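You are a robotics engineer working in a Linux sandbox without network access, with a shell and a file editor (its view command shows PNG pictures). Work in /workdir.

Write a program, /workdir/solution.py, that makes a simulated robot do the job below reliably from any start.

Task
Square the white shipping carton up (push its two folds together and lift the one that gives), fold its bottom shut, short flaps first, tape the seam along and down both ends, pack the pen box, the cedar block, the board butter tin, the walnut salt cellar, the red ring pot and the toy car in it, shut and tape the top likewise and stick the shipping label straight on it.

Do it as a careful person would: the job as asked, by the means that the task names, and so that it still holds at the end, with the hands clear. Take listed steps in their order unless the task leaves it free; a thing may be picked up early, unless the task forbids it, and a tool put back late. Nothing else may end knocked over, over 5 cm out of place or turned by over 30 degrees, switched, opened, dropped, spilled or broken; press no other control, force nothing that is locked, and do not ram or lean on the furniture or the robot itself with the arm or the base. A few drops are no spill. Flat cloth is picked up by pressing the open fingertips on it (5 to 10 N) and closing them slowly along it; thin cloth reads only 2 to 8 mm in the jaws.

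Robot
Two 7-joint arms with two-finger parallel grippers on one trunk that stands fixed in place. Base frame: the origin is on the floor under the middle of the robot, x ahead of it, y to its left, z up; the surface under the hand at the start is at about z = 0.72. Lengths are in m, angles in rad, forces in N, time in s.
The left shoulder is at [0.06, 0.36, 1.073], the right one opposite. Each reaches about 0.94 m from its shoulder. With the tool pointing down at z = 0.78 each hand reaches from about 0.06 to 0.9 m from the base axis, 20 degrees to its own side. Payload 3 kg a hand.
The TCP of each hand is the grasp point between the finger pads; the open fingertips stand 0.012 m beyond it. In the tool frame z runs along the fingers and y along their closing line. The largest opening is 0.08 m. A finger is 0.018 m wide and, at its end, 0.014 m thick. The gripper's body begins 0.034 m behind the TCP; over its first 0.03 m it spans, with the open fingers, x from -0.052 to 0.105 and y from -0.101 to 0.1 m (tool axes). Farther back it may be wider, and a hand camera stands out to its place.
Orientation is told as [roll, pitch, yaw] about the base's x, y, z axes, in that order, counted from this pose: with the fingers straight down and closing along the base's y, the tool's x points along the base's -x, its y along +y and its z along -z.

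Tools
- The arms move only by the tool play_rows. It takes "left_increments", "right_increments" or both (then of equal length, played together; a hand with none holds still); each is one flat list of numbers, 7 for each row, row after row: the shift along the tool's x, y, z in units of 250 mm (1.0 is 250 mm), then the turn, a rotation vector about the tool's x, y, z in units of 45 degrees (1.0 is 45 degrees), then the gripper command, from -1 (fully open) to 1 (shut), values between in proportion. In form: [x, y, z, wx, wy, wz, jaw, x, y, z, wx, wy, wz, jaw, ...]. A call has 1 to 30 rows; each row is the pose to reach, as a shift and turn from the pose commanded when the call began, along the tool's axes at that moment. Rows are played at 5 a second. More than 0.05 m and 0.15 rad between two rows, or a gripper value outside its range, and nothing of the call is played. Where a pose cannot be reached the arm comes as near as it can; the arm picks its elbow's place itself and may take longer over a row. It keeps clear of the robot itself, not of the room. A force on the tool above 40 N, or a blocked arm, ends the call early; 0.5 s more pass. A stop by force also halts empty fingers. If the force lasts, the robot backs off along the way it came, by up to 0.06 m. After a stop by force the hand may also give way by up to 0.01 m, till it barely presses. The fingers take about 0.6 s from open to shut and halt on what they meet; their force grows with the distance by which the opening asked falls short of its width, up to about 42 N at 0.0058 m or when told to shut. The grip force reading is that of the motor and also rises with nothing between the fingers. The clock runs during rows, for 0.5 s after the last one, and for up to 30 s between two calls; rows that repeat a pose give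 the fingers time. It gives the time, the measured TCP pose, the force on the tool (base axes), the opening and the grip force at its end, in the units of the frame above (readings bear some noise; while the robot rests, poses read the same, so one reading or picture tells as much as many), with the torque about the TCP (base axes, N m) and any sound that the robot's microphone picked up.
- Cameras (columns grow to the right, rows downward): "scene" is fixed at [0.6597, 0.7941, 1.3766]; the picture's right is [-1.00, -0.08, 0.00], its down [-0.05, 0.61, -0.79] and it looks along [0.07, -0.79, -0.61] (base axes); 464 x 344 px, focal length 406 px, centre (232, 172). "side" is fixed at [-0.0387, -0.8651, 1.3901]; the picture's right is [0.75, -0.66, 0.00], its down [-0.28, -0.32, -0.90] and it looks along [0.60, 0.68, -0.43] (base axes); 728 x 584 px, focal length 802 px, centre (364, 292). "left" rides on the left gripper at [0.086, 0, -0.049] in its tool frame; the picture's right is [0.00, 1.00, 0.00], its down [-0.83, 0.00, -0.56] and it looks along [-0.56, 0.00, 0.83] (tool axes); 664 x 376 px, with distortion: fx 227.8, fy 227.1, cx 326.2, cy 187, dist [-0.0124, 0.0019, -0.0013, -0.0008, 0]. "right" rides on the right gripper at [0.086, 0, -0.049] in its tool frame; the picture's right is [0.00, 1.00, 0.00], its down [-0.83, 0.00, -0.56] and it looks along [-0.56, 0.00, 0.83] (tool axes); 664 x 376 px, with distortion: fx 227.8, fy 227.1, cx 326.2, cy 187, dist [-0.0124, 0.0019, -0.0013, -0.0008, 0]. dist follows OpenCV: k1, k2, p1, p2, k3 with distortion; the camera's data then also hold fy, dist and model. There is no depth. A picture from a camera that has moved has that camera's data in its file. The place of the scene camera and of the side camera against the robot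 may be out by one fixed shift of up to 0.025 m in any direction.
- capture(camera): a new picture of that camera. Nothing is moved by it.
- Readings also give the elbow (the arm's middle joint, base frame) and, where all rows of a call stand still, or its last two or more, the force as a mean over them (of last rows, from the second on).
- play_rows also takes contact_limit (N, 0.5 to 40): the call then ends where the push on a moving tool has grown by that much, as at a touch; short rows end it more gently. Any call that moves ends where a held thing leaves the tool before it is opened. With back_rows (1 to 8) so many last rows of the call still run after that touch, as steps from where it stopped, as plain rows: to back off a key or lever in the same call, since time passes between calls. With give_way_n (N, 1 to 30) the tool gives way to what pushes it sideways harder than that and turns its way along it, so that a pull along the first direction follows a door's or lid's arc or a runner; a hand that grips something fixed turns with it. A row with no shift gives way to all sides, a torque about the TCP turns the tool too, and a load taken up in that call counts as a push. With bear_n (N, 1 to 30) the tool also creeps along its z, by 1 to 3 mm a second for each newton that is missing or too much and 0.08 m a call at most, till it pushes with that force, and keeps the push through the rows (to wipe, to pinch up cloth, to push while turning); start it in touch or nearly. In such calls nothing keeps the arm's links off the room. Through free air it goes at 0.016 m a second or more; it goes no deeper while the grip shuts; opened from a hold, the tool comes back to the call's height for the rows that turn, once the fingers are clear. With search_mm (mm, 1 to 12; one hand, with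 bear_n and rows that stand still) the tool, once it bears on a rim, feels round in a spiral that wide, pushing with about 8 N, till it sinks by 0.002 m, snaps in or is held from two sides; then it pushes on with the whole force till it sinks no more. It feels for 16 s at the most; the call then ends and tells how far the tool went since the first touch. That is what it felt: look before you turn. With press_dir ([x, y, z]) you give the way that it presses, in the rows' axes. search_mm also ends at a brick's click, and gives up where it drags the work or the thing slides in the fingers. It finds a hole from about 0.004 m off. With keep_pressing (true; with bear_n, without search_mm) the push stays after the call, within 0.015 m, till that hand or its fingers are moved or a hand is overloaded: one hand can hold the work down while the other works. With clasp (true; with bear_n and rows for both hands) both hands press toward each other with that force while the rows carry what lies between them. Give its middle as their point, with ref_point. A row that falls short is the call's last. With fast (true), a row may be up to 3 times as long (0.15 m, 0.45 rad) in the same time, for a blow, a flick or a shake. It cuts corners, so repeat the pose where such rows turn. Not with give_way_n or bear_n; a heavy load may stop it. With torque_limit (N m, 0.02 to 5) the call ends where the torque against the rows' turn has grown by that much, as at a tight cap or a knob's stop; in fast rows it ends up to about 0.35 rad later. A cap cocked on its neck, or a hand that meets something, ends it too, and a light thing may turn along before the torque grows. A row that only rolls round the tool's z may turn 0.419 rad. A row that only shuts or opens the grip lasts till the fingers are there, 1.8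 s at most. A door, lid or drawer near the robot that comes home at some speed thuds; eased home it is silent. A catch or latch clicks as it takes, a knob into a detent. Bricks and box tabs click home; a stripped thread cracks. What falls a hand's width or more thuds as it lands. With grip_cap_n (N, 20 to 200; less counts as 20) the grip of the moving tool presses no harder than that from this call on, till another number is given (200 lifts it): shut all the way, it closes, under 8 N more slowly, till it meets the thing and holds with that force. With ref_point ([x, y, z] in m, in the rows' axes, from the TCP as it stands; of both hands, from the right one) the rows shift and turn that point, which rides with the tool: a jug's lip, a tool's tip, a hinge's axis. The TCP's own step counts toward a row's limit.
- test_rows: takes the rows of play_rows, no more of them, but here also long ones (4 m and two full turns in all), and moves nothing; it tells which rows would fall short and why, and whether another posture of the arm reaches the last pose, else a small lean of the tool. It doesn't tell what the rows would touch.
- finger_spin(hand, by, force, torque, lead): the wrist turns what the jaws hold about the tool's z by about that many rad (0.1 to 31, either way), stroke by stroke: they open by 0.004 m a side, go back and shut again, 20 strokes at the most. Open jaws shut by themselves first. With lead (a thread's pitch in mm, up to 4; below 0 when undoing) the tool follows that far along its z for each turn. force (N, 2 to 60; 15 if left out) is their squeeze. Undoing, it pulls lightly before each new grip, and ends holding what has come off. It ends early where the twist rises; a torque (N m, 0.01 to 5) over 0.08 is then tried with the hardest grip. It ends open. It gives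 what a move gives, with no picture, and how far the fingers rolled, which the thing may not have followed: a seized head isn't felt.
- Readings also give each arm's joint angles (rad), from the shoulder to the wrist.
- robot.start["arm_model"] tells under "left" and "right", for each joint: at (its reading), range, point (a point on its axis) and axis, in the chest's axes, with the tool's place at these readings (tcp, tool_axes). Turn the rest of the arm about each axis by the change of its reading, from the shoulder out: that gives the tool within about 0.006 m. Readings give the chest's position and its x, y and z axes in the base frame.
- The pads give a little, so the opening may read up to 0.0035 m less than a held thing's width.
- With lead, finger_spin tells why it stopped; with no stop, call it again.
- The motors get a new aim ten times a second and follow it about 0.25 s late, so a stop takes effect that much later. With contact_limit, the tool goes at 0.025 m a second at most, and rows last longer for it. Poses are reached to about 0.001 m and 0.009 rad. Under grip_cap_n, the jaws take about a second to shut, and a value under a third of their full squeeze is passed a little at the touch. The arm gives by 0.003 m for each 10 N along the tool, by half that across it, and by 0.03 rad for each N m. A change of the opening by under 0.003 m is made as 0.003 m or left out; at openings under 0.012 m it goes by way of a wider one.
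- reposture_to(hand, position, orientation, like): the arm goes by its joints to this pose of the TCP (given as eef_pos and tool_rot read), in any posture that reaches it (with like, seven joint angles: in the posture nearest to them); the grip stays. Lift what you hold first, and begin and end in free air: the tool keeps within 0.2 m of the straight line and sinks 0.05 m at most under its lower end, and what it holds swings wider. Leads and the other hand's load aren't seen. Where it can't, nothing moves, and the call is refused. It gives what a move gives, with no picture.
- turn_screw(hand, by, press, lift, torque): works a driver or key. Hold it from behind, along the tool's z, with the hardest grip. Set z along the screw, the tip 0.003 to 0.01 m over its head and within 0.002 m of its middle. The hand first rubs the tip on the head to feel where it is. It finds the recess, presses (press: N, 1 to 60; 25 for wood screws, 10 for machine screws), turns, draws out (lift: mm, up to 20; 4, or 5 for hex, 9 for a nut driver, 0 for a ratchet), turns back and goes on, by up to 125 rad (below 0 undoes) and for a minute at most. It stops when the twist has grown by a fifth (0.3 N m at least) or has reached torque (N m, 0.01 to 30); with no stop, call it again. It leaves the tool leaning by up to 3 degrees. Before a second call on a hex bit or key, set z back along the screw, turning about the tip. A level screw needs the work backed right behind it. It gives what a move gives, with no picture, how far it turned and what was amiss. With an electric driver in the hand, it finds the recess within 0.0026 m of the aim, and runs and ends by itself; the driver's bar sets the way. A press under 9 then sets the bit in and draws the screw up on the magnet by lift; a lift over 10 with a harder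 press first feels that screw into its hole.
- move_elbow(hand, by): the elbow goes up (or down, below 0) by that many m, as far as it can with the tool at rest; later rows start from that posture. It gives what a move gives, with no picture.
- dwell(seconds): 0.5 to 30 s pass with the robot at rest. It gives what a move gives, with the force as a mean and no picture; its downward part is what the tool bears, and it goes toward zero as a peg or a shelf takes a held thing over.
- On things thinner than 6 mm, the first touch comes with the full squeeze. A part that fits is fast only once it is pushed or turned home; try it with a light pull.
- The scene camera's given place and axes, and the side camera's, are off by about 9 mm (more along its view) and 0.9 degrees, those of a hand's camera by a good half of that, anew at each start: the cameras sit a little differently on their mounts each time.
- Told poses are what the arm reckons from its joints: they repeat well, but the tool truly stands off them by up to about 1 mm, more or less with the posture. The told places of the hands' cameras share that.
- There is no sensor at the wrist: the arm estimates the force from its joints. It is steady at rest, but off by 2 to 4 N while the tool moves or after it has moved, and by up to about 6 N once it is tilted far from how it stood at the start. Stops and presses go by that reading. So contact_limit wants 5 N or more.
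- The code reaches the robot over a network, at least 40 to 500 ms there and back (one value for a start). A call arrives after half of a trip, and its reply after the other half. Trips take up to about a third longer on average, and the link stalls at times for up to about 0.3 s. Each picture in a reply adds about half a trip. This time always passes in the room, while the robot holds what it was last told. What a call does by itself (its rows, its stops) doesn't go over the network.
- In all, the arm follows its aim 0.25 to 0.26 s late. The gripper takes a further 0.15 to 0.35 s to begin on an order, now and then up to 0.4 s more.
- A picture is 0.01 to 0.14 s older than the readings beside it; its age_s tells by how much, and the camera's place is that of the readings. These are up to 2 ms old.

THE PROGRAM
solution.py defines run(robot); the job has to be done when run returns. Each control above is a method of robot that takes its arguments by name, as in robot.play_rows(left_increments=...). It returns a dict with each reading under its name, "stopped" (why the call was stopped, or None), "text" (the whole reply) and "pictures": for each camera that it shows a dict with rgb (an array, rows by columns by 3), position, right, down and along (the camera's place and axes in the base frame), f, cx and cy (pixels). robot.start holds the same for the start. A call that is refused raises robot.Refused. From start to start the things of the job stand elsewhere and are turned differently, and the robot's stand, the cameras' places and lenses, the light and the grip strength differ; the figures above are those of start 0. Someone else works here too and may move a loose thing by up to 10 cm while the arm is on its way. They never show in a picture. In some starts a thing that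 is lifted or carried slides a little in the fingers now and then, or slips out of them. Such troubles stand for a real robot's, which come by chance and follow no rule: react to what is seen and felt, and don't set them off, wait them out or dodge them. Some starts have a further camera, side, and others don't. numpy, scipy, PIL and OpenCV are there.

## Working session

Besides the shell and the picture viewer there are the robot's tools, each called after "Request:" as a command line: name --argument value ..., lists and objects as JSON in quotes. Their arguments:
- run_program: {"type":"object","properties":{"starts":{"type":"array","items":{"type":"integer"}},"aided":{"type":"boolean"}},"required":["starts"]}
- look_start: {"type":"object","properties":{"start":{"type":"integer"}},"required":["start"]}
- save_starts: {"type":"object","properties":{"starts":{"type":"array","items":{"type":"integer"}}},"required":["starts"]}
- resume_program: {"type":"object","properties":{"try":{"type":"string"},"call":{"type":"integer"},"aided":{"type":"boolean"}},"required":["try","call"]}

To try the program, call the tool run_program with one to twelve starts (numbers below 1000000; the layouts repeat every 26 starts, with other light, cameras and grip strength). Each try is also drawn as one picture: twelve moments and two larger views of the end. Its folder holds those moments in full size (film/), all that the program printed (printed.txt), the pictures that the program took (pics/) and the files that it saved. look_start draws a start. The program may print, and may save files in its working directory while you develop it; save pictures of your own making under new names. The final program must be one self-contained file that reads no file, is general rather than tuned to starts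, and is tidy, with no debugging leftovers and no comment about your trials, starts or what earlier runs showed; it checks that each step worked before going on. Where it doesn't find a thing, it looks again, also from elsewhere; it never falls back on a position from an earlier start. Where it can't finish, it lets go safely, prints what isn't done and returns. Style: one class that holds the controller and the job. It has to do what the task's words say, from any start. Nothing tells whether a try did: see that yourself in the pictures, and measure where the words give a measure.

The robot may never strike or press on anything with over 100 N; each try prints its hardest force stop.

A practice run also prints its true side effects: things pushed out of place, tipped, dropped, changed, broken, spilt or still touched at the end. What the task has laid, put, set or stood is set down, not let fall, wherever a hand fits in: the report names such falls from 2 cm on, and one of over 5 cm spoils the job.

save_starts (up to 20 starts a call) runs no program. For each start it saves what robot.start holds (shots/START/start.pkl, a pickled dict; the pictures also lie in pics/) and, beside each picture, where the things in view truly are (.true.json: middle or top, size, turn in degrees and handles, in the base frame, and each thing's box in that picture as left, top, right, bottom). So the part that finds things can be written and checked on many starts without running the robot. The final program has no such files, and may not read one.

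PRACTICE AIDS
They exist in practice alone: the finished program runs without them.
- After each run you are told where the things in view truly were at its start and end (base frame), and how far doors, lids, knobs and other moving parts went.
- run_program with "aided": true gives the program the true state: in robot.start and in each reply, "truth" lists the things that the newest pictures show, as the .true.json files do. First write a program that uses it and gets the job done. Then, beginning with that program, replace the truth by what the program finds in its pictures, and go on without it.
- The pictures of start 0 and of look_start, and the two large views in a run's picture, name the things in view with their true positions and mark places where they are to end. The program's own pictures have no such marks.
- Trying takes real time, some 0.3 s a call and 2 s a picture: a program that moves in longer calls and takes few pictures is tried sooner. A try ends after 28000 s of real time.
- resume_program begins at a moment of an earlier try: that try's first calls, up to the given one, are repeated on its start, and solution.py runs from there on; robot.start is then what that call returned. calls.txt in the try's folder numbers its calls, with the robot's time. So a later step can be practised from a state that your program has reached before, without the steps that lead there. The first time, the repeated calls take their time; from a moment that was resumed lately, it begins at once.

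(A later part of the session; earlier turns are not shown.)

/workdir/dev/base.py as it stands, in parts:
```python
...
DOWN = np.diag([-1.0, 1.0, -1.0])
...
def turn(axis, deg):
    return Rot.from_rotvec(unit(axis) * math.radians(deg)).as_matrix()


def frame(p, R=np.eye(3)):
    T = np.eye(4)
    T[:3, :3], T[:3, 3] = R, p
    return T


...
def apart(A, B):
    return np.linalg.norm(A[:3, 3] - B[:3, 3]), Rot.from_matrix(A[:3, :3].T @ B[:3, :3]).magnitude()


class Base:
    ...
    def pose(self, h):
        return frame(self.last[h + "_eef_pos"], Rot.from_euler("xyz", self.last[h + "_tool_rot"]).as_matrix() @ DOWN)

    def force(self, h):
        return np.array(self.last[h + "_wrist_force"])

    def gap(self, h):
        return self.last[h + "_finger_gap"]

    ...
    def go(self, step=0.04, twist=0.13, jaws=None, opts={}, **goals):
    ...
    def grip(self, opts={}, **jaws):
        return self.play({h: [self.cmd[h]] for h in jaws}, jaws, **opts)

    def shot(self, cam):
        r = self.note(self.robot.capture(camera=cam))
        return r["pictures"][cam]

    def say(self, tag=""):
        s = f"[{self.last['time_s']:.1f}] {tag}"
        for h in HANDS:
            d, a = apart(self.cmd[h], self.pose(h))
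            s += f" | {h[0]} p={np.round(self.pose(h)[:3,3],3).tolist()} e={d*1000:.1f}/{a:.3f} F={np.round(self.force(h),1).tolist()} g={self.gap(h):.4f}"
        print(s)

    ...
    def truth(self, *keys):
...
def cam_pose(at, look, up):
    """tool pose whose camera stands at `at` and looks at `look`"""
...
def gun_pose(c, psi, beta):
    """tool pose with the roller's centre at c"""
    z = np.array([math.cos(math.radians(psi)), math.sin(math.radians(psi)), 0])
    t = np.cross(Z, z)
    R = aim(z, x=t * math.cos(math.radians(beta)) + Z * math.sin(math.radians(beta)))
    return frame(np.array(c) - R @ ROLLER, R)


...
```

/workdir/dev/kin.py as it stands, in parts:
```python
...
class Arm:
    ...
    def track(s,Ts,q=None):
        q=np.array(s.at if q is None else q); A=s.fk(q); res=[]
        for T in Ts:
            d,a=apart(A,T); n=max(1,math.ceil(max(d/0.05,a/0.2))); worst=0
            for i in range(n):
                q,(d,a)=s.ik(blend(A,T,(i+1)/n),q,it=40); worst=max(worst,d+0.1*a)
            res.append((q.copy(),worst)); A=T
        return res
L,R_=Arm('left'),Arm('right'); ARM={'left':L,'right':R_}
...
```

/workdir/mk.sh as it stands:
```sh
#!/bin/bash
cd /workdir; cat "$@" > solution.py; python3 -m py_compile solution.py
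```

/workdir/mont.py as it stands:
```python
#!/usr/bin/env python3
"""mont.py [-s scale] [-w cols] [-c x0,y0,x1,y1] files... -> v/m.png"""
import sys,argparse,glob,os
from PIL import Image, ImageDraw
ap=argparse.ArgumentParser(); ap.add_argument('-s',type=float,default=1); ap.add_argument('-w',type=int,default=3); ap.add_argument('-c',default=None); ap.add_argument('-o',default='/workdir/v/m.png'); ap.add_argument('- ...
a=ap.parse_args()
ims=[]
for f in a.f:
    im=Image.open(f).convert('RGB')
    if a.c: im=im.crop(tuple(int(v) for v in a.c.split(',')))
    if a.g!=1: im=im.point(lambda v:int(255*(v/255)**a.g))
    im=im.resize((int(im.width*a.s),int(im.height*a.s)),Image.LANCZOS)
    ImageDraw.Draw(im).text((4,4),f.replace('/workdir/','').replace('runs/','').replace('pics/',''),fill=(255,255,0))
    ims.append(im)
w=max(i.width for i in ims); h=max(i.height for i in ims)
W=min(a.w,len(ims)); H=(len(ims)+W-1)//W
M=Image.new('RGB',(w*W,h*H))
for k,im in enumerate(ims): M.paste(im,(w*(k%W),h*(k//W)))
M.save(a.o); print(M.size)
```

```bash
cd /workdir; cat > dev/k21.py <<'E'
from kin import *
import sys
def path(c,psi,bf,bn,flip):
    K=frame([0,0,0],turn(Y,-17)@turn(Z,180*flip))
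    u=turn(Z,psi-90)@X
    Q=lambda uu,h,be: gun_pose(np.array(c)+uu*u+h*Z,psi,be)@K
    return [Q(.15,.03,bf),Q(.15,-.06,bf),Q(.12,-.06,bf),Q(.125,0.01,bf),Q(.1,.01,80),Q(0,.01,60),Q(-.13,.01,40),Q(-.14,0,bn),Q(-.13,-.06,bn),Q(-.16,-.06,bn)]
flip=int(sys.argv[1])
for psi in (-30,-15,0,15,30,45,80):
  for c in ((.68,-.15),(.68,-.04),(.76,-.10)):
    for z in (.907,.824):
      for bf,bn in ((105,5),):
        P=path((*c,z),psi,bf,bn,flip)
        best=None
        for m,q in R_.best(P[5],14):
            a=R_.track(P[5::-1],q); b=R_.track(P[5:],q)
            res=a[::-1]+b[1:]
            w=max(r[1] for r in res); mg=min(min((r[0]-R_.lo).min(),(R_.hi-r[0]).min()) for r in res)
            k=(round(w,3),-mg)
            if best is None or k<best[0]: best=(k,res)
        if best: print(flip,psi,c,z,bf,bn,'err',best[0][0],'marg %.2f'%-best[0][1],best[1][1][0].round(1),best[1][8][0].round(1))
E
cd dev; (python3 k21.py 0 > /tmp/a0 &  python3 k21.py 1 > /tmp/a1; wait); cat /tmp/a0 /tmp/a1
```

```text
0 -30 (0.68, -0.15) 0.907 105 5 err 0.108 marg 0.03 [-0.2 -0.2  0.3  2.6 -2.3  0.8 -0.2] [ 0.5  1.7  1.2  0.6 -2.8  1.7 -2.8]
0 -30 (0.68, -0.15) 0.824 105 5 err 0.146 marg 0.05 [-1.   0.2  1.2  2.7 -2.4  1.1 -0.2] [ 0.5  1.7  1.1  0.6 -2.8  1.7 -2.7]
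0 -30 (0.68, -0.04) 0.907 105 5 err 0.18 marg 0.03 [ 0.7 -0.1 -0.2  2.6 -2.   1.  -0.3] [ 1.   1.7 -1.4  0.3 -0.1  1.3 -2.9]
0 -30 (0.68, -0.04) 0.824 105 5 err 0.212 marg 0.03 [ 0.1  0.2  0.4  2.5 -2.1  1.1 -0.2] [ 0.7  1.7  1.3  0.3 -2.8  1.5 -2.8]
0 -30 (0.76, -0.1) 0.907 105 5 err 0.191 marg 0.04 [ 0.3  0.1 -0.   2.4 -2.2  0.8 -0.3] [ 1.   1.7 -1.5  0.5 -0.   1.1 -2.9]
0 -30 (0.76, -0.1) 0.824 105 5 err 0.215 marg 0.03 [-0.4  0.3  0.7  2.4 -2.3  1.1 -0.3] [ 0.4  1.7  1.2  0.6 -2.8  1.6 -2.7]
0 -15 (0.68, -0.15) 0.907 105 5 err 0.041 marg 0.12 [-1.6  0.6  1.6  2.5 -2.7  0.8 -0.6] [ 0.6  1.6  0.9  0.6 -2.5  1.6 -2.7]
0 -15 (0.68, -0.15) 0.824 105 5 err 0.091 marg 0.03 [-0.4  0.2  0.4  2.5 -2.8  0.8  0.1] [ 0.7  1.7  0.9  0.3 -2.5  1.5 -2.7]
0 -15 (0.68, -0.04) 0.907 105 5 err 0.114 marg 0.03 [-1.2  0.1  1.5  2.5 -2.5  0.8 -0.3] [ 0.6  1.7  1.2  0.5 -2.8  1.6 -2.8]
0 -15 (0.68, -0.04) 0.824 105 5 err 0.142 marg 0.03 [ 0.1  0.2  0.2  2.4 -2.6  0.9 -0. ] [ 0.6  1.7  1.1  0.6 -2.8  1.6 -2.7]
0 -15 (0.76, -0.1) 0.907 105 5 err 0.122 marg 0.03 [-0.9  0.4  1.   2.2 -2.6  0.7 -0.4] [ 0.6  1.7  1.2  0.3 -2.8  1.4 -2.8]
0 -15 (0.76, -0.1) 0.824 105 5 err 0.165 marg 0.03 [-0.6  0.4  0.7  2.2 -2.7  0.8 -0.2] [ 0.6  1.7  1.2  0.3 -2.8  1.3 -2.7]
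0 0 (0.68, -0.15) 0.907 105 5 err 0.003 marg 0.03 [-1.5  1.3  1.5  2.3 -2.8  0.6 -1.3] [ 0.8  1.   0.2  1.3 -1.9  1.4 -2.3]
0 0 (0.68, -0.15) 0.824 105 5 err 0.038 marg 0.03 [-1.6  1.7  1.4  2.3 -2.8  0.7 -1.5] [ 0.9  1.2  0.   1.1 -1.9  1.3 -2.2]
0 0 (0.68, -0.04) 0.907 105 5 err 0.041 marg 0.04 [-1.2  0.8  1.4  2.3 -2.8  0.7 -0.7] [ 0.7  1.6  1.   0.6 -2.7  1.5 -2.7]
0 0 (0.68, -0.04) 0.824 105 5 err 0.093 marg 0.03 [-0.8  0.5  0.9  2.3 -2.8  0.8 -0.3] [ 0.8  1.7  0.9  0.3 -2.6  1.4 -2.7]
0 0 (0.76, -0.1) 0.907 105 5 err 0.04 marg 0.03 [-1.2  1.1  1.3  2.  -2.8  0.6 -1. ] [ 0.6  1.5  0.8  0.6 -2.6  1.4 -2.7]
0 0 (0.76, -0.1) 0.824 105 5 err 0.106 marg 0.03 [-1.2  1.3  1.3  2.  -2.8  0.6 -1. ] [ 0.7  1.7  0.9  0.3 -2.7  1.2 -2.7]
0 15 (0.68, -0.15) 0.907 105 5 err 0.0 marg 0.20 [-1.4  1.5  1.4  1.9 -2.6  0.3 -1.7] [ 0.7  0.8  0.3  1.8 -2.2  1.3 -2.1]
0 15 (0.68, -0.15) 0.824 105 5 err 0.001 marg 0.03 [-1.4  1.7  1.4  1.9 -2.8  0.3 -1.8] [ 0.9  1.   0.1  1.6 -2.1  1.3 -2. ]
0 15 (0.68, -0.04) 0.907 105 5 err 0.0 marg 0.06 [-1.2  1.4  1.4  2.  -2.8  0.4 -1.4] [ 1.   1.   0.1  1.3 -2.   1.2 -2.3]
0 15 (0.68, -0.04) 0.824 105 5 err 0.012 marg 0.03 [-1.2  1.7  1.4  2.  -2.8  0.5 -1.6] [ 1.2  1.2 -0.2  1.1 -1.8  1.1 -2.2]
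0 15 (0.76, -0.1) 0.907 105 5 err 0.0 marg 0.22 [-1.1  1.4  1.4  1.6 -2.6  0.2 -1.7] [ 0.9  1.   0.   1.3 -2.1  1.1 -2.2]
0 15 (0.76, -0.1) 0.824 105 5 err 0.0 marg 0.03 [-1.   1.6  1.4  1.6 -2.8  0.2 -1.7] [ 1.   1.2 -0.1  1.1 -2.   1.1 -2.1]
0 30 (0.68, -0.15) 0.907 105 5 err 0.0 marg 0.10 [-0.9  1.1  0.9  1.6 -1.8 -0.4 -2.2] [ 0.5  0.6  0.4  2.1 -2.5  1.4 -1.9]
0 30 (0.68, -0.04) 0.907 105 5 err 0.0 marg 0.26 [-1.   1.4  1.3  1.6 -2.3  0.1 -2. ] [ 0.9  0.8  0.2  1.8 -2.3  1.2 -2. ]
0 30 (0.68, -0.04) 0.824 105 5 err 0.0 marg 0.06 [-0.9  1.6  1.3  1.6 -2.5  0.  -2. ] [ 1.   1.   0.   1.7 -2.2  1.2 -1.9]
0 30 (0.76, -0.1) 0.907 105 5 err 0.0 marg 0.24 [-0.9  1.5  1.3  1.5 -1.3  0.  -3.1] [ 0.7  0.8  0.2  1.8 -2.4  1.1 -2. ]
0 30 (0.76, -0.1) 0.824 105 5 err 0.004 marg 0.03 [-0.4  1.4  0.6  0.8 -1.9 -0.5 -1.8] [ 1.   1.  -0.1  1.7 -2.4  1.1 -1.8]
0 45 (0.68, -0.15) 0.907 105 5 err 0.111 marg 0.03 [-0.4  0.7  0.5  1.6  1.5  0.7  1.2] [-0.6 -1.7  1.9  2.2  2.8  0.3  0.6]
0 45 (0.68, -0.15) 0.824 105 5 err 0.111 marg 0.03 [-0.4  1.4  0.5  0.6 -2.1 -0.5 -1.6] [ 0.9  0.7  0.1  2.3 -2.7  1.4 -1.6]
0 45 (0.68, -0.04) 0.907 105 5 err 0.0 marg 0.11 [-0.8  1.6  1.4  1.6 -1.1  0.2 -3.4] [ 0.7  0.6  0.4  2.2 -2.6  1.3 -1.9]
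0 45 (0.68, -0.04) 0.824 105 5 err 0.205 marg 0.03 [-2.3 -1.1  2.2  1.6  2.4  1.2  1.3] [-0.8 -1.7  1.7  1.7  2.8  0.   1. ]
0 45 (0.76, -0.1) 0.907 105 5 err 0.09 marg 0.03 [-0.2  1.3  0.1  0.6 -1.7 -0.5 -1.6] [ 0.5  0.6  0.4  2.1 -2.8  1.2 -1.8]
0 45 (0.76, -0.1) 0.824 105 5 err 0.081 marg 0.03 [-0.2  1.4  0.1  0.5 -1.7 -0.5 -1.6] [ 1.1  0.8 -0.2  2.  -2.7  1.2 -1.5]
0 80 (0.68, -0.15) 0.907 105 5 err 0.023 marg 0.04 [-0.1  1.5  0.4  0.2  0.9  1.4  1.8] [ 0.3  0.2  0.   2.9  2.4  1.5 -1.5]
0 80 (0.68, -0.15) 0.824 105 5 err 0.025 marg 0.19 [-0.3  1.5  1.   0.7  0.3  1.2  1.7] [-0.7  0.8  0.7  2.7  2.1  1.2 -1.9]
0 80 (0.68, -0.04) 0.907 105 5 err 0.028 marg 0.10 [-0.2  1.4  1.2  0.7  0.1  1.   1.9] [-0.5  0.6  1.   2.7  2.5  1.2 -1.8]
0 80 (0.68, -0.04) 0.824 105 5 err 0.027 marg 0.12 [-0.1  1.6  1.2  0.4  0.1  1.1  1.8] [-0.4  1.   0.8  2.6  2.4  1.2 -2. ]
0 80 (0.76, -0.1) 0.907 105 5 err 0.092 marg 0.12 [-0.2  1.5  1.2  0.5  0.1  1.1  1.9] [ 0.5  0.3 -0.1  2.6  2.5  1.4 -1.3]
0 80 (0.76, -0.1) 0.824 105 5 err 0.095 marg 0.03 [-0.2  1.6  1.2  0.6  0.1  1.   1.8] [-0.9  1.7  0.8  2.4 -1.1 -0.5  0.5]
1 -30 (0.68, -0.15) 0.907 105 5 err 0.108 marg 0.03 [ 1.6 -1.4 -1.5  2.8 -2.7  1.6  2. ] [ 0.5  1.6  1.2  0.6 -2.8  1.7  0.3]
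1 -30 (0.68, -0.15) 0.824 105 5 err 0.14 marg 0.03 [-1.5  1.4  1.4  2.8 -2.8  1.6  2. ] [ 0.6  1.6  0.7  0.5 -2.3  1.6  0.5]
1 -30 (0.68, -0.04) 0.907 105 5 err 0.18 marg 0.03 [ 1.9  1.2 -1.3  2.7  0.7 -0.3  1. ] [ 1.   1.7 -1.4  0.3 -0.1  1.3  0.3]
1 -30 (0.68, -0.04) 0.824 105 5 err 0.212 marg 0.03 [-1.1  1.5  1.4  2.7 -2.8  1.9  2. ] [ 0.7  1.7  1.3  0.3 -2.8  1.5  0.4]
1 -30 (0.76, -0.1) 0.907 105 5 err 0.192 marg 0.04 [ 1.5  1.  -1.3  2.5  0.5 -0.5  1. ] [ 1.1  1.7 -1.5  0.6 -0.   1.1  0.3]
1 -30 (0.76, -0.1) 0.824 105 5 err 0.216 marg 0.03 [-1.2  1.4  1.4  2.5 -2.8  1.6  2. ] [ 0.4  1.7  1.2  0.5 -2.8  1.5  0.4]
1 -15 (0.68, -0.15) 0.907 105 5 err 0.041 marg 0.03 [ 1.5 -1.4 -1.6  2.6 -2.8  1.1  1.9] [ 0.6  1.5  0.7  0.6 -2.3  1.6  0.5]
1 -15 (0.68, -0.15) 0.824 105 5 err 0.087 marg 0.03 [-1.6  1.3  1.3  2.6 -2.8  1.1  2. ] [ 0.7  1.7  0.8  0.3 -2.5  1.5  0.5]
1 -15 (0.68, -0.04) 0.907 105 5 err 0.114 marg 0.03 [ 0.6  0.  -0.3  2.4 -2.4  0.7  2. ] [ 0.6  1.7  1.2  0.5 -2.8  1.6  0.3]
1 -15 (0.68, -0.04) 0.824 105 5 err 0.139 marg 0.03 [-1.3  1.3  1.4  2.6 -2.8  1.4  2. ] [ 0.6  1.7  1.2  0.6 -2.8  1.6  0.4]
1 -15 (0.76, -0.1) 0.907 105 5 err 0.122 marg 0.03 [-1.3  1.4  1.5  2.3 -2.8  1.1  1.9] [ 0.6  1.7  1.2  0.3 -2.8  1.4  0.3]
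1 -15 (0.76, -0.1) 0.824 105 5 err 0.166 marg 0.03 [-1.3  1.3  1.3  2.3 -2.8  1.1  2. ] [ 0.6  1.7  1.2  0.3 -2.8  1.3  0.4]
1 0 (0.68, -0.15) 0.907 105 5 err 0.015 marg 0.04 [-1.6  1.5  1.5  2.3 -2.8  0.7  1.6] [ 0.8  1.   0.1  1.3 -1.9  1.3  0.8]
1 0 (0.68, -0.15) 0.824 105 5 err 0.034 marg 0.03 [-1.6  1.7  1.4  2.3 -2.8  0.7  1.6] [ 0.9  1.2  0.   1.1 -1.8  1.3  0.9]
1 0 (0.68, -0.04) 0.907 105 5 err 0.041 marg 0.03 [-1.3  1.4  1.5  2.3 -2.8  0.9  1.8] [ 0.7  1.6  0.9  0.6 -2.6  1.5  0.4]
1 0 (0.68, -0.04) 0.824 105 5 err 0.093 marg 0.03 [-1.3  1.3  1.3  2.3 -2.8  0.9  2. ] [ 0.8  1.7  0.8  0.3 -2.5  1.4  0.5]
1 0 (0.76, -0.1) 0.907 105 5 err 0.04 marg 0.06 [-1.3  1.5  1.5  2.  -2.8  0.7  1.7] [ 0.6  1.5  0.8  0.6 -2.5  1.3  0.5]
1 0 (0.76, -0.1) 0.824 105 5 err 0.099 marg 0.03 [-1.2  1.6  1.4  2.  -2.8  0.7  1.7] [ 0.7  1.7  0.9  0.3 -2.7  1.2  0.5]
1 15 (0.68, -0.15) 0.907 105 5 err 0.0 marg 0.15 [-1.4  1.6  1.5  2.  -2.5  0.3  1.3] [ 0.7  0.8  0.3  1.8 -2.2  1.4  1. ]
1 15 (0.68, -0.15) 0.824 105 5 err 0.001 marg 0.03 [-1.4  1.7  1.4  1.9 -2.8  0.3  1.3] [ 0.8  1.   0.2  1.6 -2.2  1.4  1.1]
1 15 (0.68, -0.04) 0.907 105 5 err 0.0 marg 0.13 [-1.8 -0.9  1.8  2.1  2.7  0.8 -1.8] [-1.4 -1.5  1.9  1.3 -0.7  0.5  0.7]
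1 15 (0.68, -0.04) 0.824 105 5 err 0.012 marg 0.03 [-1.2  1.7  1.4  2.  -2.8  0.5  1.5] [ 1.   1.2 -0.   1.1 -1.9  1.2  0.9]
1 15 (0.76, -0.1) 0.907 105 5 err 0.0 marg 0.18 [-1.1  1.5  1.4  1.7 -2.5  0.3  1.3] [ 0.9  1.  -0.1  1.3 -2.   1.1  1. ]
1 15 (0.76, -0.1) 0.824 105 5 err 0.0 marg 0.03 [-1.1  1.7  1.4  1.6 -2.7  0.2  1.4] [ 0.9  1.2 -0.   1.1 -2.   1.1  1. ]
1 30 (0.68, -0.15) 0.907 105 5 err 0.0 marg 0.19 [-1.1  1.3  1.2  1.8 -1.4 -0.1  0.2] [ 0.4  0.7  0.5  2.1 -2.5  1.4  1.2]
1 30 (0.68, -0.04) 0.907 105 5 err 0.0 marg 0.20 [-1.   1.5  1.4  1.7 -2.2  0.1  1. ] [ 0.8  0.8  0.3  1.8 -2.3  1.3  1.1]
1 30 (0.68, -0.04) 0.824 105 5 err 0.0 marg 0.03 [-1.   1.7  1.3  1.6 -2.4  0.1  1. ] [ 0.9  1.   0.2  1.7 -2.3  1.3  1.2]
1 30 (0.76, -0.1) 0.907 105 5 err 0.0 marg 0.24 [-0.9  1.4  1.3  1.5 -1.1 -0.  -0. ] [ 0.6  0.8  0.3  1.8 -2.5  1.2  1.1]
1 30 (0.76, -0.1) 0.824 105 5 err 0.008 marg 0.03 [-0.4  1.4  0.5  0.9 -1.9 -0.5  1.3] [ 0.8  1.   0.1  1.7 -2.4  1.2  1.3]
1 45 (0.68, -0.15) 0.907 105 5 err 0.0 marg 0.05 [-1.   1.4  1.4  1.7 -0.3  0.2 -0.9] [ 0.2  0.5  0.7  2.5 -2.8  1.4  1.3]
1 45 (0.68, -0.15) 0.824 105 5 err 0.113 marg 0.03 [-0.4  1.4  0.4  0.6 -2.1 -0.5  1.5] [ 0.7  0.7  0.3  2.4 -2.8  1.5  1.5]
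1 45 (0.68, -0.04) 0.907 105 5 err 0.0 marg 0.19 [-0.8  1.5  1.4  1.7 -0.7  0.1 -0.5] [ 0.5  0.6  0.5  2.2 -2.7  1.3  1.2]
1 45 (0.68, -0.04) 0.824 105 5 err 0.205 marg 0.03 [-2.3 -1.1  2.1  1.6  2.5  1.3 -1.8] [-0.8 -1.7  1.7  1.7  2.8  0.  -2.2]
1 45 (0.76, -0.1) 0.907 105 5 err 0.0 marg 0.03 [-0.7  1.4  1.3  1.3 -0.1  0.3 -1. ] [ 0.4  0.6  0.4  2.1 -2.8  1.2  1.3]
1 45 (0.76, -0.1) 0.824 105 5 err 0.081 marg 0.03 [-0.2  1.4  0.1  0.5 -1.7 -0.5  1.5] [ 0.8  0.8  0.1  2.  -2.8  1.3  1.5]
1 80 (0.68, -0.15) 0.907 105 5 err 0.032 marg 0.03 [-0.2  1.5  1.2  0.3  0.1  1.3 -1.3] [-1.3  1.7  0.8  2.9 -0.8 -0.5 -3.1]
1 80 (0.68, -0.15) 0.824 105 5 err 0.049 marg 0.03 [-0.3  1.6  1.2  0.5  0.1  1.2 -1.4] [-1.2  1.7  0.6  2.6 -1.2 -0.5 -2.8]
1 80 (0.68, -0.04) 0.907 105 5 err 0.135 marg 0.03 [-0.2  1.4  1.2  0.7  0.1  1.  -1.3] [-0.9 -0.8  2.   2.8  2.8  1.5 -3.6]
1 80 (0.68, -0.04) 0.824 105 5 err 0.096 marg 0.03 [-0.1  1.6  1.2  0.4  0.   1.1 -1.4] [-0.8  1.7  0.8  2.5 -0.8 -0.5 -3. ]
1 80 (0.76, -0.1) 0.907 105 5 err 0.092 marg 0.03 [-0.2  1.5  1.2  0.5  0.1  1.1 -1.3] [ 1.9  1.  -1.1  2.7  2.8  1.7 -3.6]
1 80 (0.76, -0.1) 0.824 105 5 err 0.096 marg 0.03 [-0.1  1.6  1.2  0.3  0.   1.1 -1.4] [-0.9  1.7  0.8  2.4 -1.1 -0.5 -2.6]
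```

```bash
cd /workdir; cat > dev/e13.py <<'E'
def run(robot):
    b = Base(robot); b.jaw['right']=0; b.jaw['left']=0.06
    def st(t='',cam='side'):
        b.say(t); b.shot(cam); b.truth('tape')
    c=np.array([0.6865,-0.1215,0.907]); u=turn(Z,-20)@X; v=turn(Z,-20)@Y
    K=frame([0,0,0],turn(Y,-17))
    def Q(uu,h,beta): return gun_pose(c+uu*u+h*Z,70,beta)@K
    def s(t): print(t,np.round(b.force('right')@np.array([u,v,Z]).T,1),b.gap('right'),np.round(apart(b.cmd['right'],b.pose('right')),4),b.last['right_wrist_torque'])
    b.cmd['right']=Q(-0.12,0.010,45)
    for p in ((-.128,.009,32),(-.135,.004,22),(-.137,-.004,20),(-.136,-.012,20),(-.133,-.02,20),(-.133,-.035,20),(-.131,-.055,20)):
        b.go(right=Q(*p),step=0.004,twist=0.08); s(p)
        if p[1] in (-.004,-.055): st('x')
    print(b.last['right_joint angles'])
    for be in (30,40,50,60,70):
        b.go(right=Q(-0.133,-0.055,be),twist=0.05); s(be)
    st('tilt')
    for uu in (-.14,-.15,-.17):
        b.go(right=Q(uu,-0.055,70),step=0.005); s(uu)
    st('off')
E
./mk.sh dev/base.py dev/e13.py
```

```text
(no output)
```

Request:
resume_program --try "025_start9" --call 196 --aided true

```text
start 9: the program ran to its end; ended at 320 s after 19 calls; force stops 0; side effects: wj carton back bottom is still touched; wj gun is still touched; picture: runs/026_start9/film.png
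truly, at the start (base frame, m): white shipping carton middle [0.74, -0.035, 0.722], turned -90.0 degrees; pen box middle [0.887, 0.225, 0.747], turned -89.0 degrees; white shipping carton inside top [0.695, -0.035, 0.808], turned -90.0 degrees; cedar block middle [0.72, 0.181, 0.746], turned -93.0 degrees; board butter tin middle [0.805, 0.273, 0.748], turned -90.0 degrees; walnut salt cellar middle [0.805, 0.179, 0.753], turned -90.0 degrees; red ring pot middle [0.72, 0.275, 0.752], turned -90.0 degrees; toy car middle [0.645, 0.225, 0.752], turned -86.0 degrees; shipping label middle [0.924, -0.32, 0.795], turned -90.0 degrees; white shipping carton back bottom flap middle [0.646, -0.205, 0.732], turned to 0.0 degrees (shut 90.0, open 0.0); white shipping carton right bottom flap middle [0.65, -0.24, 0.725], turned to -0.0 degrees (shut 90.0, open 0.0); white shipping carton back wall middle [0.74, -0.205, 0.732], turned to 178.0 degrees (shut 90.0, open 0.0); white shipping carton right wall middle [0.74, -0.24, 0.725], turned to 2.0 degrees (shut 90.0, open 0.0); white shipping carton front bottom flap middle [0.646, -0.035, 0.722], turned to 0.0 degrees (shut 90.0, open 0.0); order board middle [0.765, 0.225, 0.727], turned -90.0 degrees; white shipping carton left bottom flap middle [0.65, 0.0, 0.729], turned to 0.0 degrees (shut 90.0, open 0.0)
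truly, at the end (base frame, m): white shipping carton middle [0.657, -0.203, 0.856], turned -20.0 degrees; pen box middle [0.887, 0.225, 0.747], turned -89.0 degrees; white shipping carton inside top [0.687, -0.121, 0.901], turned -20.0 degrees; cedar block middle [0.72, 0.181, 0.746], turned -93.0 degrees; board butter tin middle [0.805, 0.273, 0.748], turned -90.0 degrees; walnut salt cellar middle [0.805, 0.18, 0.753], turned -90.0 degrees; red ring pot middle [0.72, 0.275, 0.752], turned -90.0 degrees; toy car middle [0.645, 0.225, 0.752], turned -86.0 degrees; shipping label middle [0.924, -0.32, 0.795], turned -90.0 degrees; white shipping carton back bottom flap middle [0.702, -0.08, 0.907], turned to 90.2 degrees (shut 90.0, open 0.0); red tape gun middle [0.525, -0.063, 1.002], turned -20.0 degrees; white shipping carton back wall middle [0.717, -0.04, 0.856], turned to 90.2 degrees (shut 90.0, open 0.0); white shipping carton left bottom flap middle [0.613, -0.094, 0.903], turned to 90.0 degrees (shut 90.0, open 0.0); white shipping carton front bottom flap middle [0.672, -0.162, 0.907], turned to 90.2 degrees (shut 90.0, open 0.0); white shipping carton left wall middle [0.573, -0.079, 0.856], turned to 89.8 degrees (shut 90.0, open 0.0); white shipping carton right wall middle [0.802, -0.163, 0.856], turned to 89.8 degrees (shut 90.0, open 0.0)
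truly, parts that move: white shipping carton back bottom flap turns from 90 (shut) to 0 (open) degrees: 0 at the start, 0 to 90.2 on the way, 90.2 at the end; white shipping carton right bottom flap turns from 90 (shut) to 0 (open) degrees: -0 at the start, -0 to 90 on the way, 90 at the end; white shipping carton back wall turns from 90 (shut) to 0 (open) degrees: 178 at the start, 90.2 to 178 on the way, 90.2 at the end; white shipping carton right wall turns from 90 (shut) to 0 (open) degrees: 2 at the start, 2 to 89.8 on the way, 89.8 at the end; white shipping carton front bottom flap turns from 90 (shut) to 0 (open) degrees: 0 at the start, 0 to 90.3 on the way, 90.2 at the end; white shipping carton left bottom flap turns from 90 (shut) to 0 (open) degrees: 0 at the start, 0 to 90 on the way, 90 at the end; white shipping carton left wall turns from 90 (shut) to 0 (open) degrees: 89.8 at the start, 89.8 to 89.8 on the way, 89.8 at the end
0.128, 0.009, 32) [-0.7  0.3 -1.6] 0.022 [0.001  0.0022] [-0.26, 0.21, -0.25]
(-0.135, 0.004, 22) [-1.3 -1.  -2.5] 0.022 [0.0014 0.0034] [-0.17, 0.41, -0.27]
(-0.137, -0.004, 20) [-2.6 -0.1 -3.4] 0.022 [0.0019 0.0055] [-0.18, 0.19, -0.55]
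[304.3] x | l p=[0.71, -0.057, 0.923] e=0.1/0.000 F=[-3.9, 0.3, 18.3] g=0.0597 | r p=[0.413, -0.022, 0.993] e=1.9/0.005 F=[-2.5, 0.8, -3.4] g=0.0220
   T: C [0.656, -0.203, 0.856] yaw -20.0 tilt 90; baW=90; bbf=90; fbf=90; in [0.686, -0.121, 0.901]; lbf=90; leW=90; rbf=90; red tape gun [0.448, -0.035, 0.998] yaw -20.0 tilt 90
(-0.136, -0.012, 20) [-1.6  0.9 -3.3] 0.022 [0.0016 0.0043] [-0.3, 0.43, -0.15]
(-0.133, -0.02, 20) [-5.3  0.5 -2.2] 0.022 [0.002  0.0122] [-0.35, 0.38, -0.51]
(-0.133, -0.035, 20) [-4.8  0.3 -3. ] 0.022 [0.0022 0.0122] [-0.19, 0.64, -0.23]
   TEXT ['heard: rip']
(-0.131, -0.055, 20) [-4.7 -0.9 -3.3] 0.0221 [0.0027 0.0142] [-0.07, 0.72, 0.05]
[309.9] x | l p=[0.711, -0.057, 0.923] e=0.4/0.001 F=[-2.4, -0.7, 18.0] g=0.0597 | r p=[0.418, -0.024, 0.943] e=2.7/0.014 F=[-4.7, 0.8, -3.3] g=0.0221
   T: C [0.657, -0.203, 0.856] yaw -20.0 tilt 90; baW=90; bbf=90; fbf=90; in [0.687, -0.122, 0.901]; lbf=90; leW=90; rbf=90; red tape gun [0.453, -0.036, 0.947] yaw -20.0 tilt 90
[-0.154, 0.049, 0.803, 2.77, 2.824, 1.138, -1.152]
30 [-2.5 -1.  -2.9] 0.0222 [0.0012 0.0014] [-0.16, 0.46, -0.34]
40 [-2.6 -0.5 -2.2] 0.0222 [0.001  0.0091] [-0.44, 0.27, -0.4]
   TEXT ['heard: snap']
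50 [-3.1 -0.7 -3.3] 0.0222 [0.0013 0.001 ] [-0.37, 0.45, -0.64]
60 [-9.5  0.1  3.3] 0.0229 [0.0048 0.0072] [-0.05, 0.79, -0.36]
70 [-12.7   0.2  13.1] 0.025 [0.0065 0.0068] [-0.31, 0.83, -0.46]
[316.7] tilt | l p=[0.711, -0.056, 0.924] e=0.8/0.003 F=[-0.5, -0.7, 17.2] g=0.0597 | r p=[0.532, -0.063, 1.032] e=6.5/0.007 F=[-11.9, 4.5, 13.1] g=0.0250
   T: C [0.657, -0.203, 0.856] yaw -20.0 tilt 90; baW=90; bbf=90; fbf=90; in [0.687, -0.121, 0.901]; lbf=90; leW=90; rbf=90; red tape gun [0.553, -0.071, 1.005] yaw -20.0 tilt 90
-0.14 [-2.7 -1.4  1.4] 0.0248 [0.0023 0.0046] [-0.27, 0.47, 0.1]
-0.15 [-1.9 -0.1 -1.8] 0.023 [0.0017 0.0039] [-0.27, 0.2, -0.19]
-0.17 [-1.4  0.4 -3.6] 0.0222 [0.0013 0.0044] [-0.17, 0.04, -0.3]
[320.3] off | l p=[0.711, -0.057, 0.924] e=0.6/0.001 F=[-2.0, -0.6, 17.7] g=0.0597 | r p=[0.499, -0.054, 1.027] e=1.3/0.004 F=[-1.2, 0.9, -3.6] g=0.0222
   T: C [0.657, -0.203, 0.856] yaw -20.0 tilt 90; baW=90; bbf=90; fbf=90; in [0.687, -0.121, 0.901]; lbf=90; leW=90; rbf=90; red tape gun [0.525, -0.063, 1.002] yaw -20.0 tilt 90
```

```bash
cd /workdir; ls runs/026_start9/pics; python3 mont.py -w 2 -s 3 -c 170,170,500,380 -g 0.7 runs/026_start9/pics/*side.png
```

```text
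249_scene.json
249_scene.png
253_side.json
253_side.png
258_side.json
258_side.png
265_side.json
265_side.png
269_side.json
269_side.png
(1980, 1260)
```

View /workdir/v/m.png

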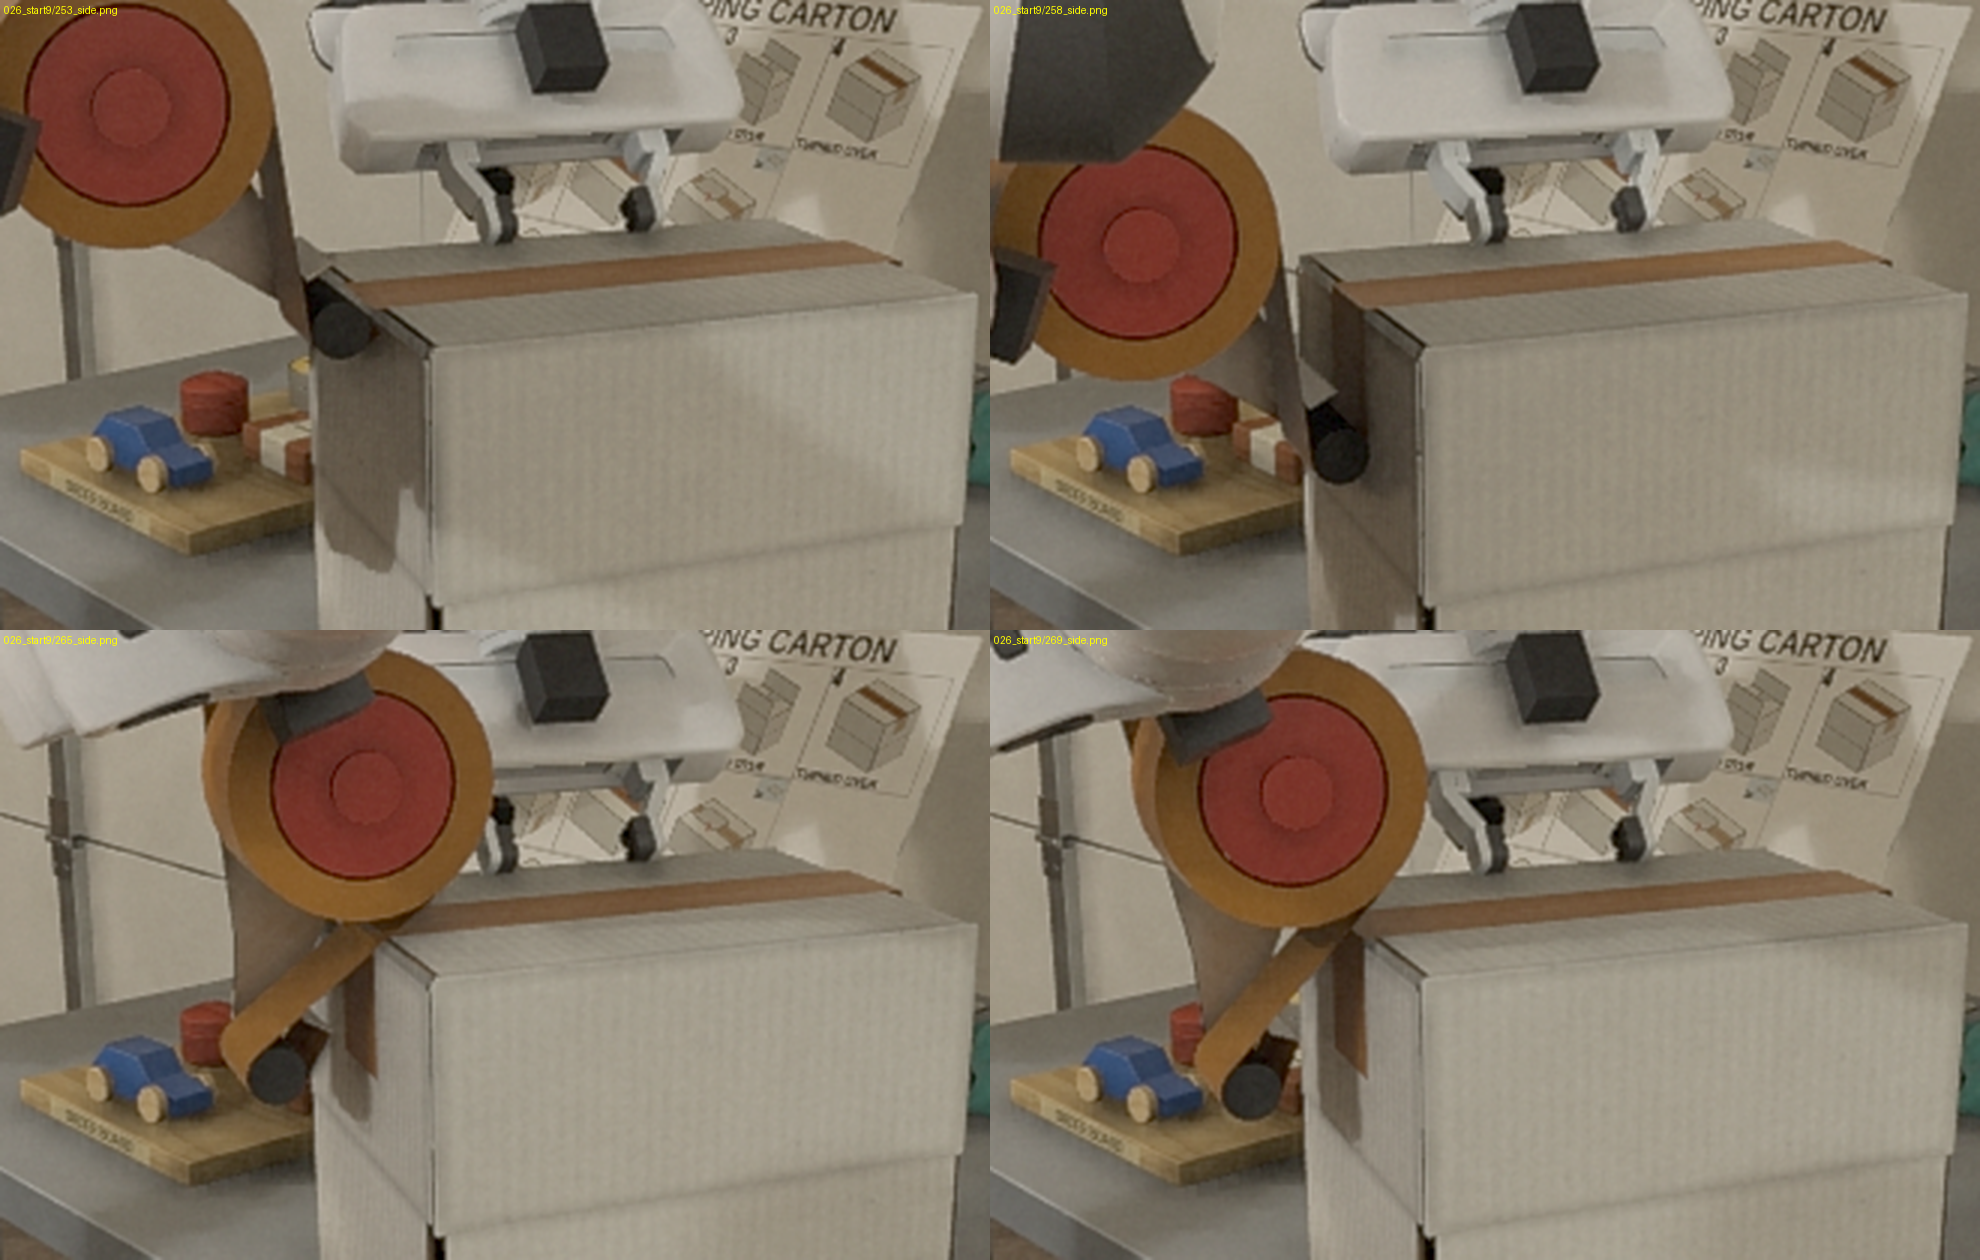

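```bash
cd /workdir
cat > dev/e14.py <<'E'
def run(robot):
    b = Base(robot); b.jaw['right']=0; b.jaw['left']=0.06
    def st(t='',cam='side'):
        b.say(t); b.shot(cam); b.truth('tape','label')
    def up(T,h): return frame(T[:3,3]+Z*h,T[:3,:3])
    c=np.array([0.6865,-0.1215,0.907]); u=turn(Z,-20)@X; v=turn(Z,-20)@Y
    K=frame([0,0,0],turn(Y,-17))
    def Q(uu,h,beta): return gun_pose(c+uu*u+h*Z,70,beta)@K
    G=frame([0.737,-0.467,0.749],DOWN)@K
    b.go(right=[Q(-0.17,0.05,60),Q(-0.05,0.08,70),frame([0.68,-0.36,1.12],turn(Z,30)@turn(Y,-20)@turn(X,45)@DOWN)@K,up(G,0.2),up(G,0.02)])
    b.go(right=up(G,0.0),step=0.004); b.grip(right=0.05); b.go(right=up(G,0.15)); st('gun back')
    b.go(left=up(b.cmd['left'],0.03),step=0.01); b.go(left=frame([0.57,0.23,1.05],DOWN)); st('left off')
    lab=np.array([0.90,-0.32,0.795])
    for at in ([0.78,-0.32,0.98],[0.80,-0.40,0.90]):
        b.go(right=cam_pose(at,lab,Z)); b.say('look'); b.shot('right')
    b.go(right=frame([0.80,-0.34,0.87],turn(Y,-70)@DOWN)); b.say('look'); b.shot('right'); b.shot('side')
E
./mk.sh dev/base.py dev/e14.py; tail -3 runs/026_start9/calls.txt
```

```text
213 318.9 s play_rows
214 320.3 s play_rows
215 320.3 s capture
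```

Request:
resume_program --try "026_start9" --call 215 --aided true

```text
start 9: the program ran to its end; ended at 353 s after 16 calls; force stops 1, the hardest at 49 N; side effects: none; picture: runs/027_start9/film.png
truly, at the start (base frame, m): white shipping carton middle [0.74, -0.035, 0.722], turned -90.0 degrees; pen box middle [0.887, 0.225, 0.747], turned -89.0 degrees; white shipping carton inside top [0.695, -0.035, 0.808], turned -90.0 degrees; cedar block middle [0.72, 0.181, 0.746], turned -93.0 degrees; board butter tin middle [0.805, 0.273, 0.748], turned -90.0 degrees; walnut salt cellar middle [0.805, 0.179, 0.753], turned -90.0 degrees; red ring pot middle [0.72, 0.275, 0.752], turned -90.0 degrees; toy car middle [0.645, 0.225, 0.752], turned -86.0 degrees; shipping label middle [0.924, -0.32, 0.795], turned -90.0 degrees; white shipping carton back bottom flap middle [0.646, -0.205, 0.732], turned to 0.0 degrees (shut 90.0, open 0.0); white shipping carton right bottom flap middle [0.65, -0.24, 0.725], turned to -0.0 degrees (shut 90.0, open 0.0); white shipping carton back wall middle [0.74, -0.205, 0.732], turned to 178.0 degrees (shut 90.0, open 0.0); white shipping carton right wall middle [0.74, -0.24, 0.725], turned to 2.0 degrees (shut 90.0, open 0.0); white shipping carton front bottom flap middle [0.646, -0.035, 0.722], turned to 0.0 degrees (shut 90.0, open 0.0); order board middle [0.765, 0.225, 0.727], turned -90.0 degrees; white shipping carton left bottom flap middle [0.65, 0.0, 0.729], turned to 0.0 degrees (shut 90.0, open 0.0)
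truly, at the end (base frame, m): white shipping carton middle [0.625, -0.101, 0.856], turned -14.0 degrees; pen box middle [0.887, 0.225, 0.747], turned -89.0 degrees; white shipping carton inside top [0.646, -0.017, 0.901], turned -14.0 degrees; cedar block middle [0.72, 0.181, 0.746], turned -93.0 degrees; board butter tin middle [0.805, 0.273, 0.748], turned -90.0 degrees; walnut salt cellar middle [0.805, 0.18, 0.753], turned -90.0 degrees; red ring pot middle [0.72, 0.275, 0.752], turned -90.0 degrees; toy car middle [0.645, 0.225, 0.752], turned -86.0 degrees; shipping label middle [0.924, -0.32, 0.795], turned -90.0 degrees; label feeder middle [0.95, -0.32, 0.757], turned -90.0 degrees; red tape gun middle [0.769, -0.449, 0.749], turned 0.0 degrees; white shipping carton back bottom flap middle [0.657, 0.025, 0.907], turned to 90.2 degrees (shut 90.0, open 0.0); white shipping carton back wall middle [0.667, 0.067, 0.856], turned to 90.2 degrees (shut 90.0, open 0.0); white shipping carton left bottom flap middle [0.57, 0.002, 0.903], turned to 89.9 degrees (shut 90.0, open 0.0); white shipping carton right bottom flap middle [0.723, -0.036, 0.903], turned to 89.9 degrees (shut 90.0, open 0.0); white shipping carton left wall middle [0.528, 0.012, 0.856], turned to 89.8 degrees (shut 90.0, open 0.0)
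truly, parts that move: white shipping carton back bottom flap turns from 90 (shut) to 0 (open) degrees: 0 at the start, 0 to 90.2 on the way, 90.2 at the end; white shipping carton right bottom flap turns from 90 (shut) to 0 (open) degrees: -0 at the start, -0 to 89.9 on the way, 89.9 at the end; white shipping carton back wall turns from 90 (shut) to 0 (open) degrees: 178 at the start, 90.2 to 178 on the way, 90.2 at the end; white shipping carton right wall turns from 90 (shut) to 0 (open) degrees: 2 at the start, 2 to 89.8 on the way, 89.8 at the end; white shipping carton front bottom flap turns from 90 (shut) to 0 (open) degrees: 0 at the start, 0 to 90.3 on the way, 90.2 at the end; white shipping carton left bottom flap turns from 90 (shut) to 0 (open) degrees: 0 at the start, 0 to 90 on the way, 89.9 at the end; white shipping carton left wall turns from 90 (shut) to 0 (open) degrees: 89.8 at the start, 89.8 to 89.8 on the way, 89.8 at the end; white shipping carton back top flap turns from 90 (shut) to 0 (open) degrees: 1.6 at the start, 1.4 to 1.6 on the way, 1.5 at the end
[334.1] gun back | l p=[0.711, -0.056, 0.923] e=0.0/0.001 F=[-2.4, -1.4, 18.0] g=0.0597 | r p=[0.738, -0.466, 0.897] e=2.0/0.006 F=[-0.6, -0.3, -0.9] g=0.0501
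   T: C [0.657, -0.203, 0.856] yaw -20.0 tilt 90; baW=90; bbf=90; btf=2; fbf=90; in [0.687, -0.121, 0.901]; lbf=90; leW=90; red tape gun [0.769, -0.449, 0.749] yaw 0.0 tilt 0; shipping label [0.924, -0.32, 0.795] yaw -90.0 tilt 0
[339.5] left off | l p=[0.57, 0.23, 1.042] e=8.5/0.007 F=[-1.2, -3.1, 0.6] g=0.0597 | r p=[0.738, -0.466, 0.897] e=2.6/0.006 F=[-1.4, -2.1, -1.0] g=0.0501
   T: C [0.657, -0.203, 0.856] yaw -20.0 tilt 90; fbf=90; ftf=1; in [0.687, -0.121, 0.901]; label feeder [0.95, -0.32, 0.757] yaw -90.0 tilt 0; lbf=90; red tape gun [0.769, -0.449, 0.749] yaw 0.0 tilt 0; riW=90; rtf=-0; shipping label [0.924, -0.32, 0.795] yaw -90.0 tilt 0
STOP stopped in row 25 (right hand): the force on the tool passed its limit at 49 N (the readin
[346.1] look | l p=[0.57, 0.231, 1.041] e=9.2/0.008 F=[-1.6, -1.6, 1.1] g=0.0597 | r p=[0.796, -0.325, 0.893] e=0.0/0.000 F=[-0.1, 0.2, -1.5] g=0.0501
[347.0] look | l p=[0.57, 0.23, 1.041] e=8.9/0.009 F=[-2.6, -1.3, 0.3] g=0.0597 | r p=[0.799, -0.329, 0.892] e=99.7/0.817 F=[1.1, -0.2, 5.2] g=0.0501
[352.7] look | l p=[0.57, 0.23, 1.041] e=8.6/0.008 F=[0.0, -0.2, 2.8] g=0.0597 | r p=[0.809, -0.305, 0.933] e=72.6/1.520 F=[-1.4, -0.8, -0.8] g=0.0501
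```

```bash
cd /workdir; ls runs/027_start9/pics; python3 mont.py -w 3 -g 0.8 runs/027_start9/pics/*.png
```

```text
271_side.json
271_side.png
278_side.json
278_side.png
281_side.json
281_side.png
283_right.json
283_right.png
285_right.json
285_right.png
288_right.json
288_right.png
289_side.json
289_side.png
(2184, 1752)
```

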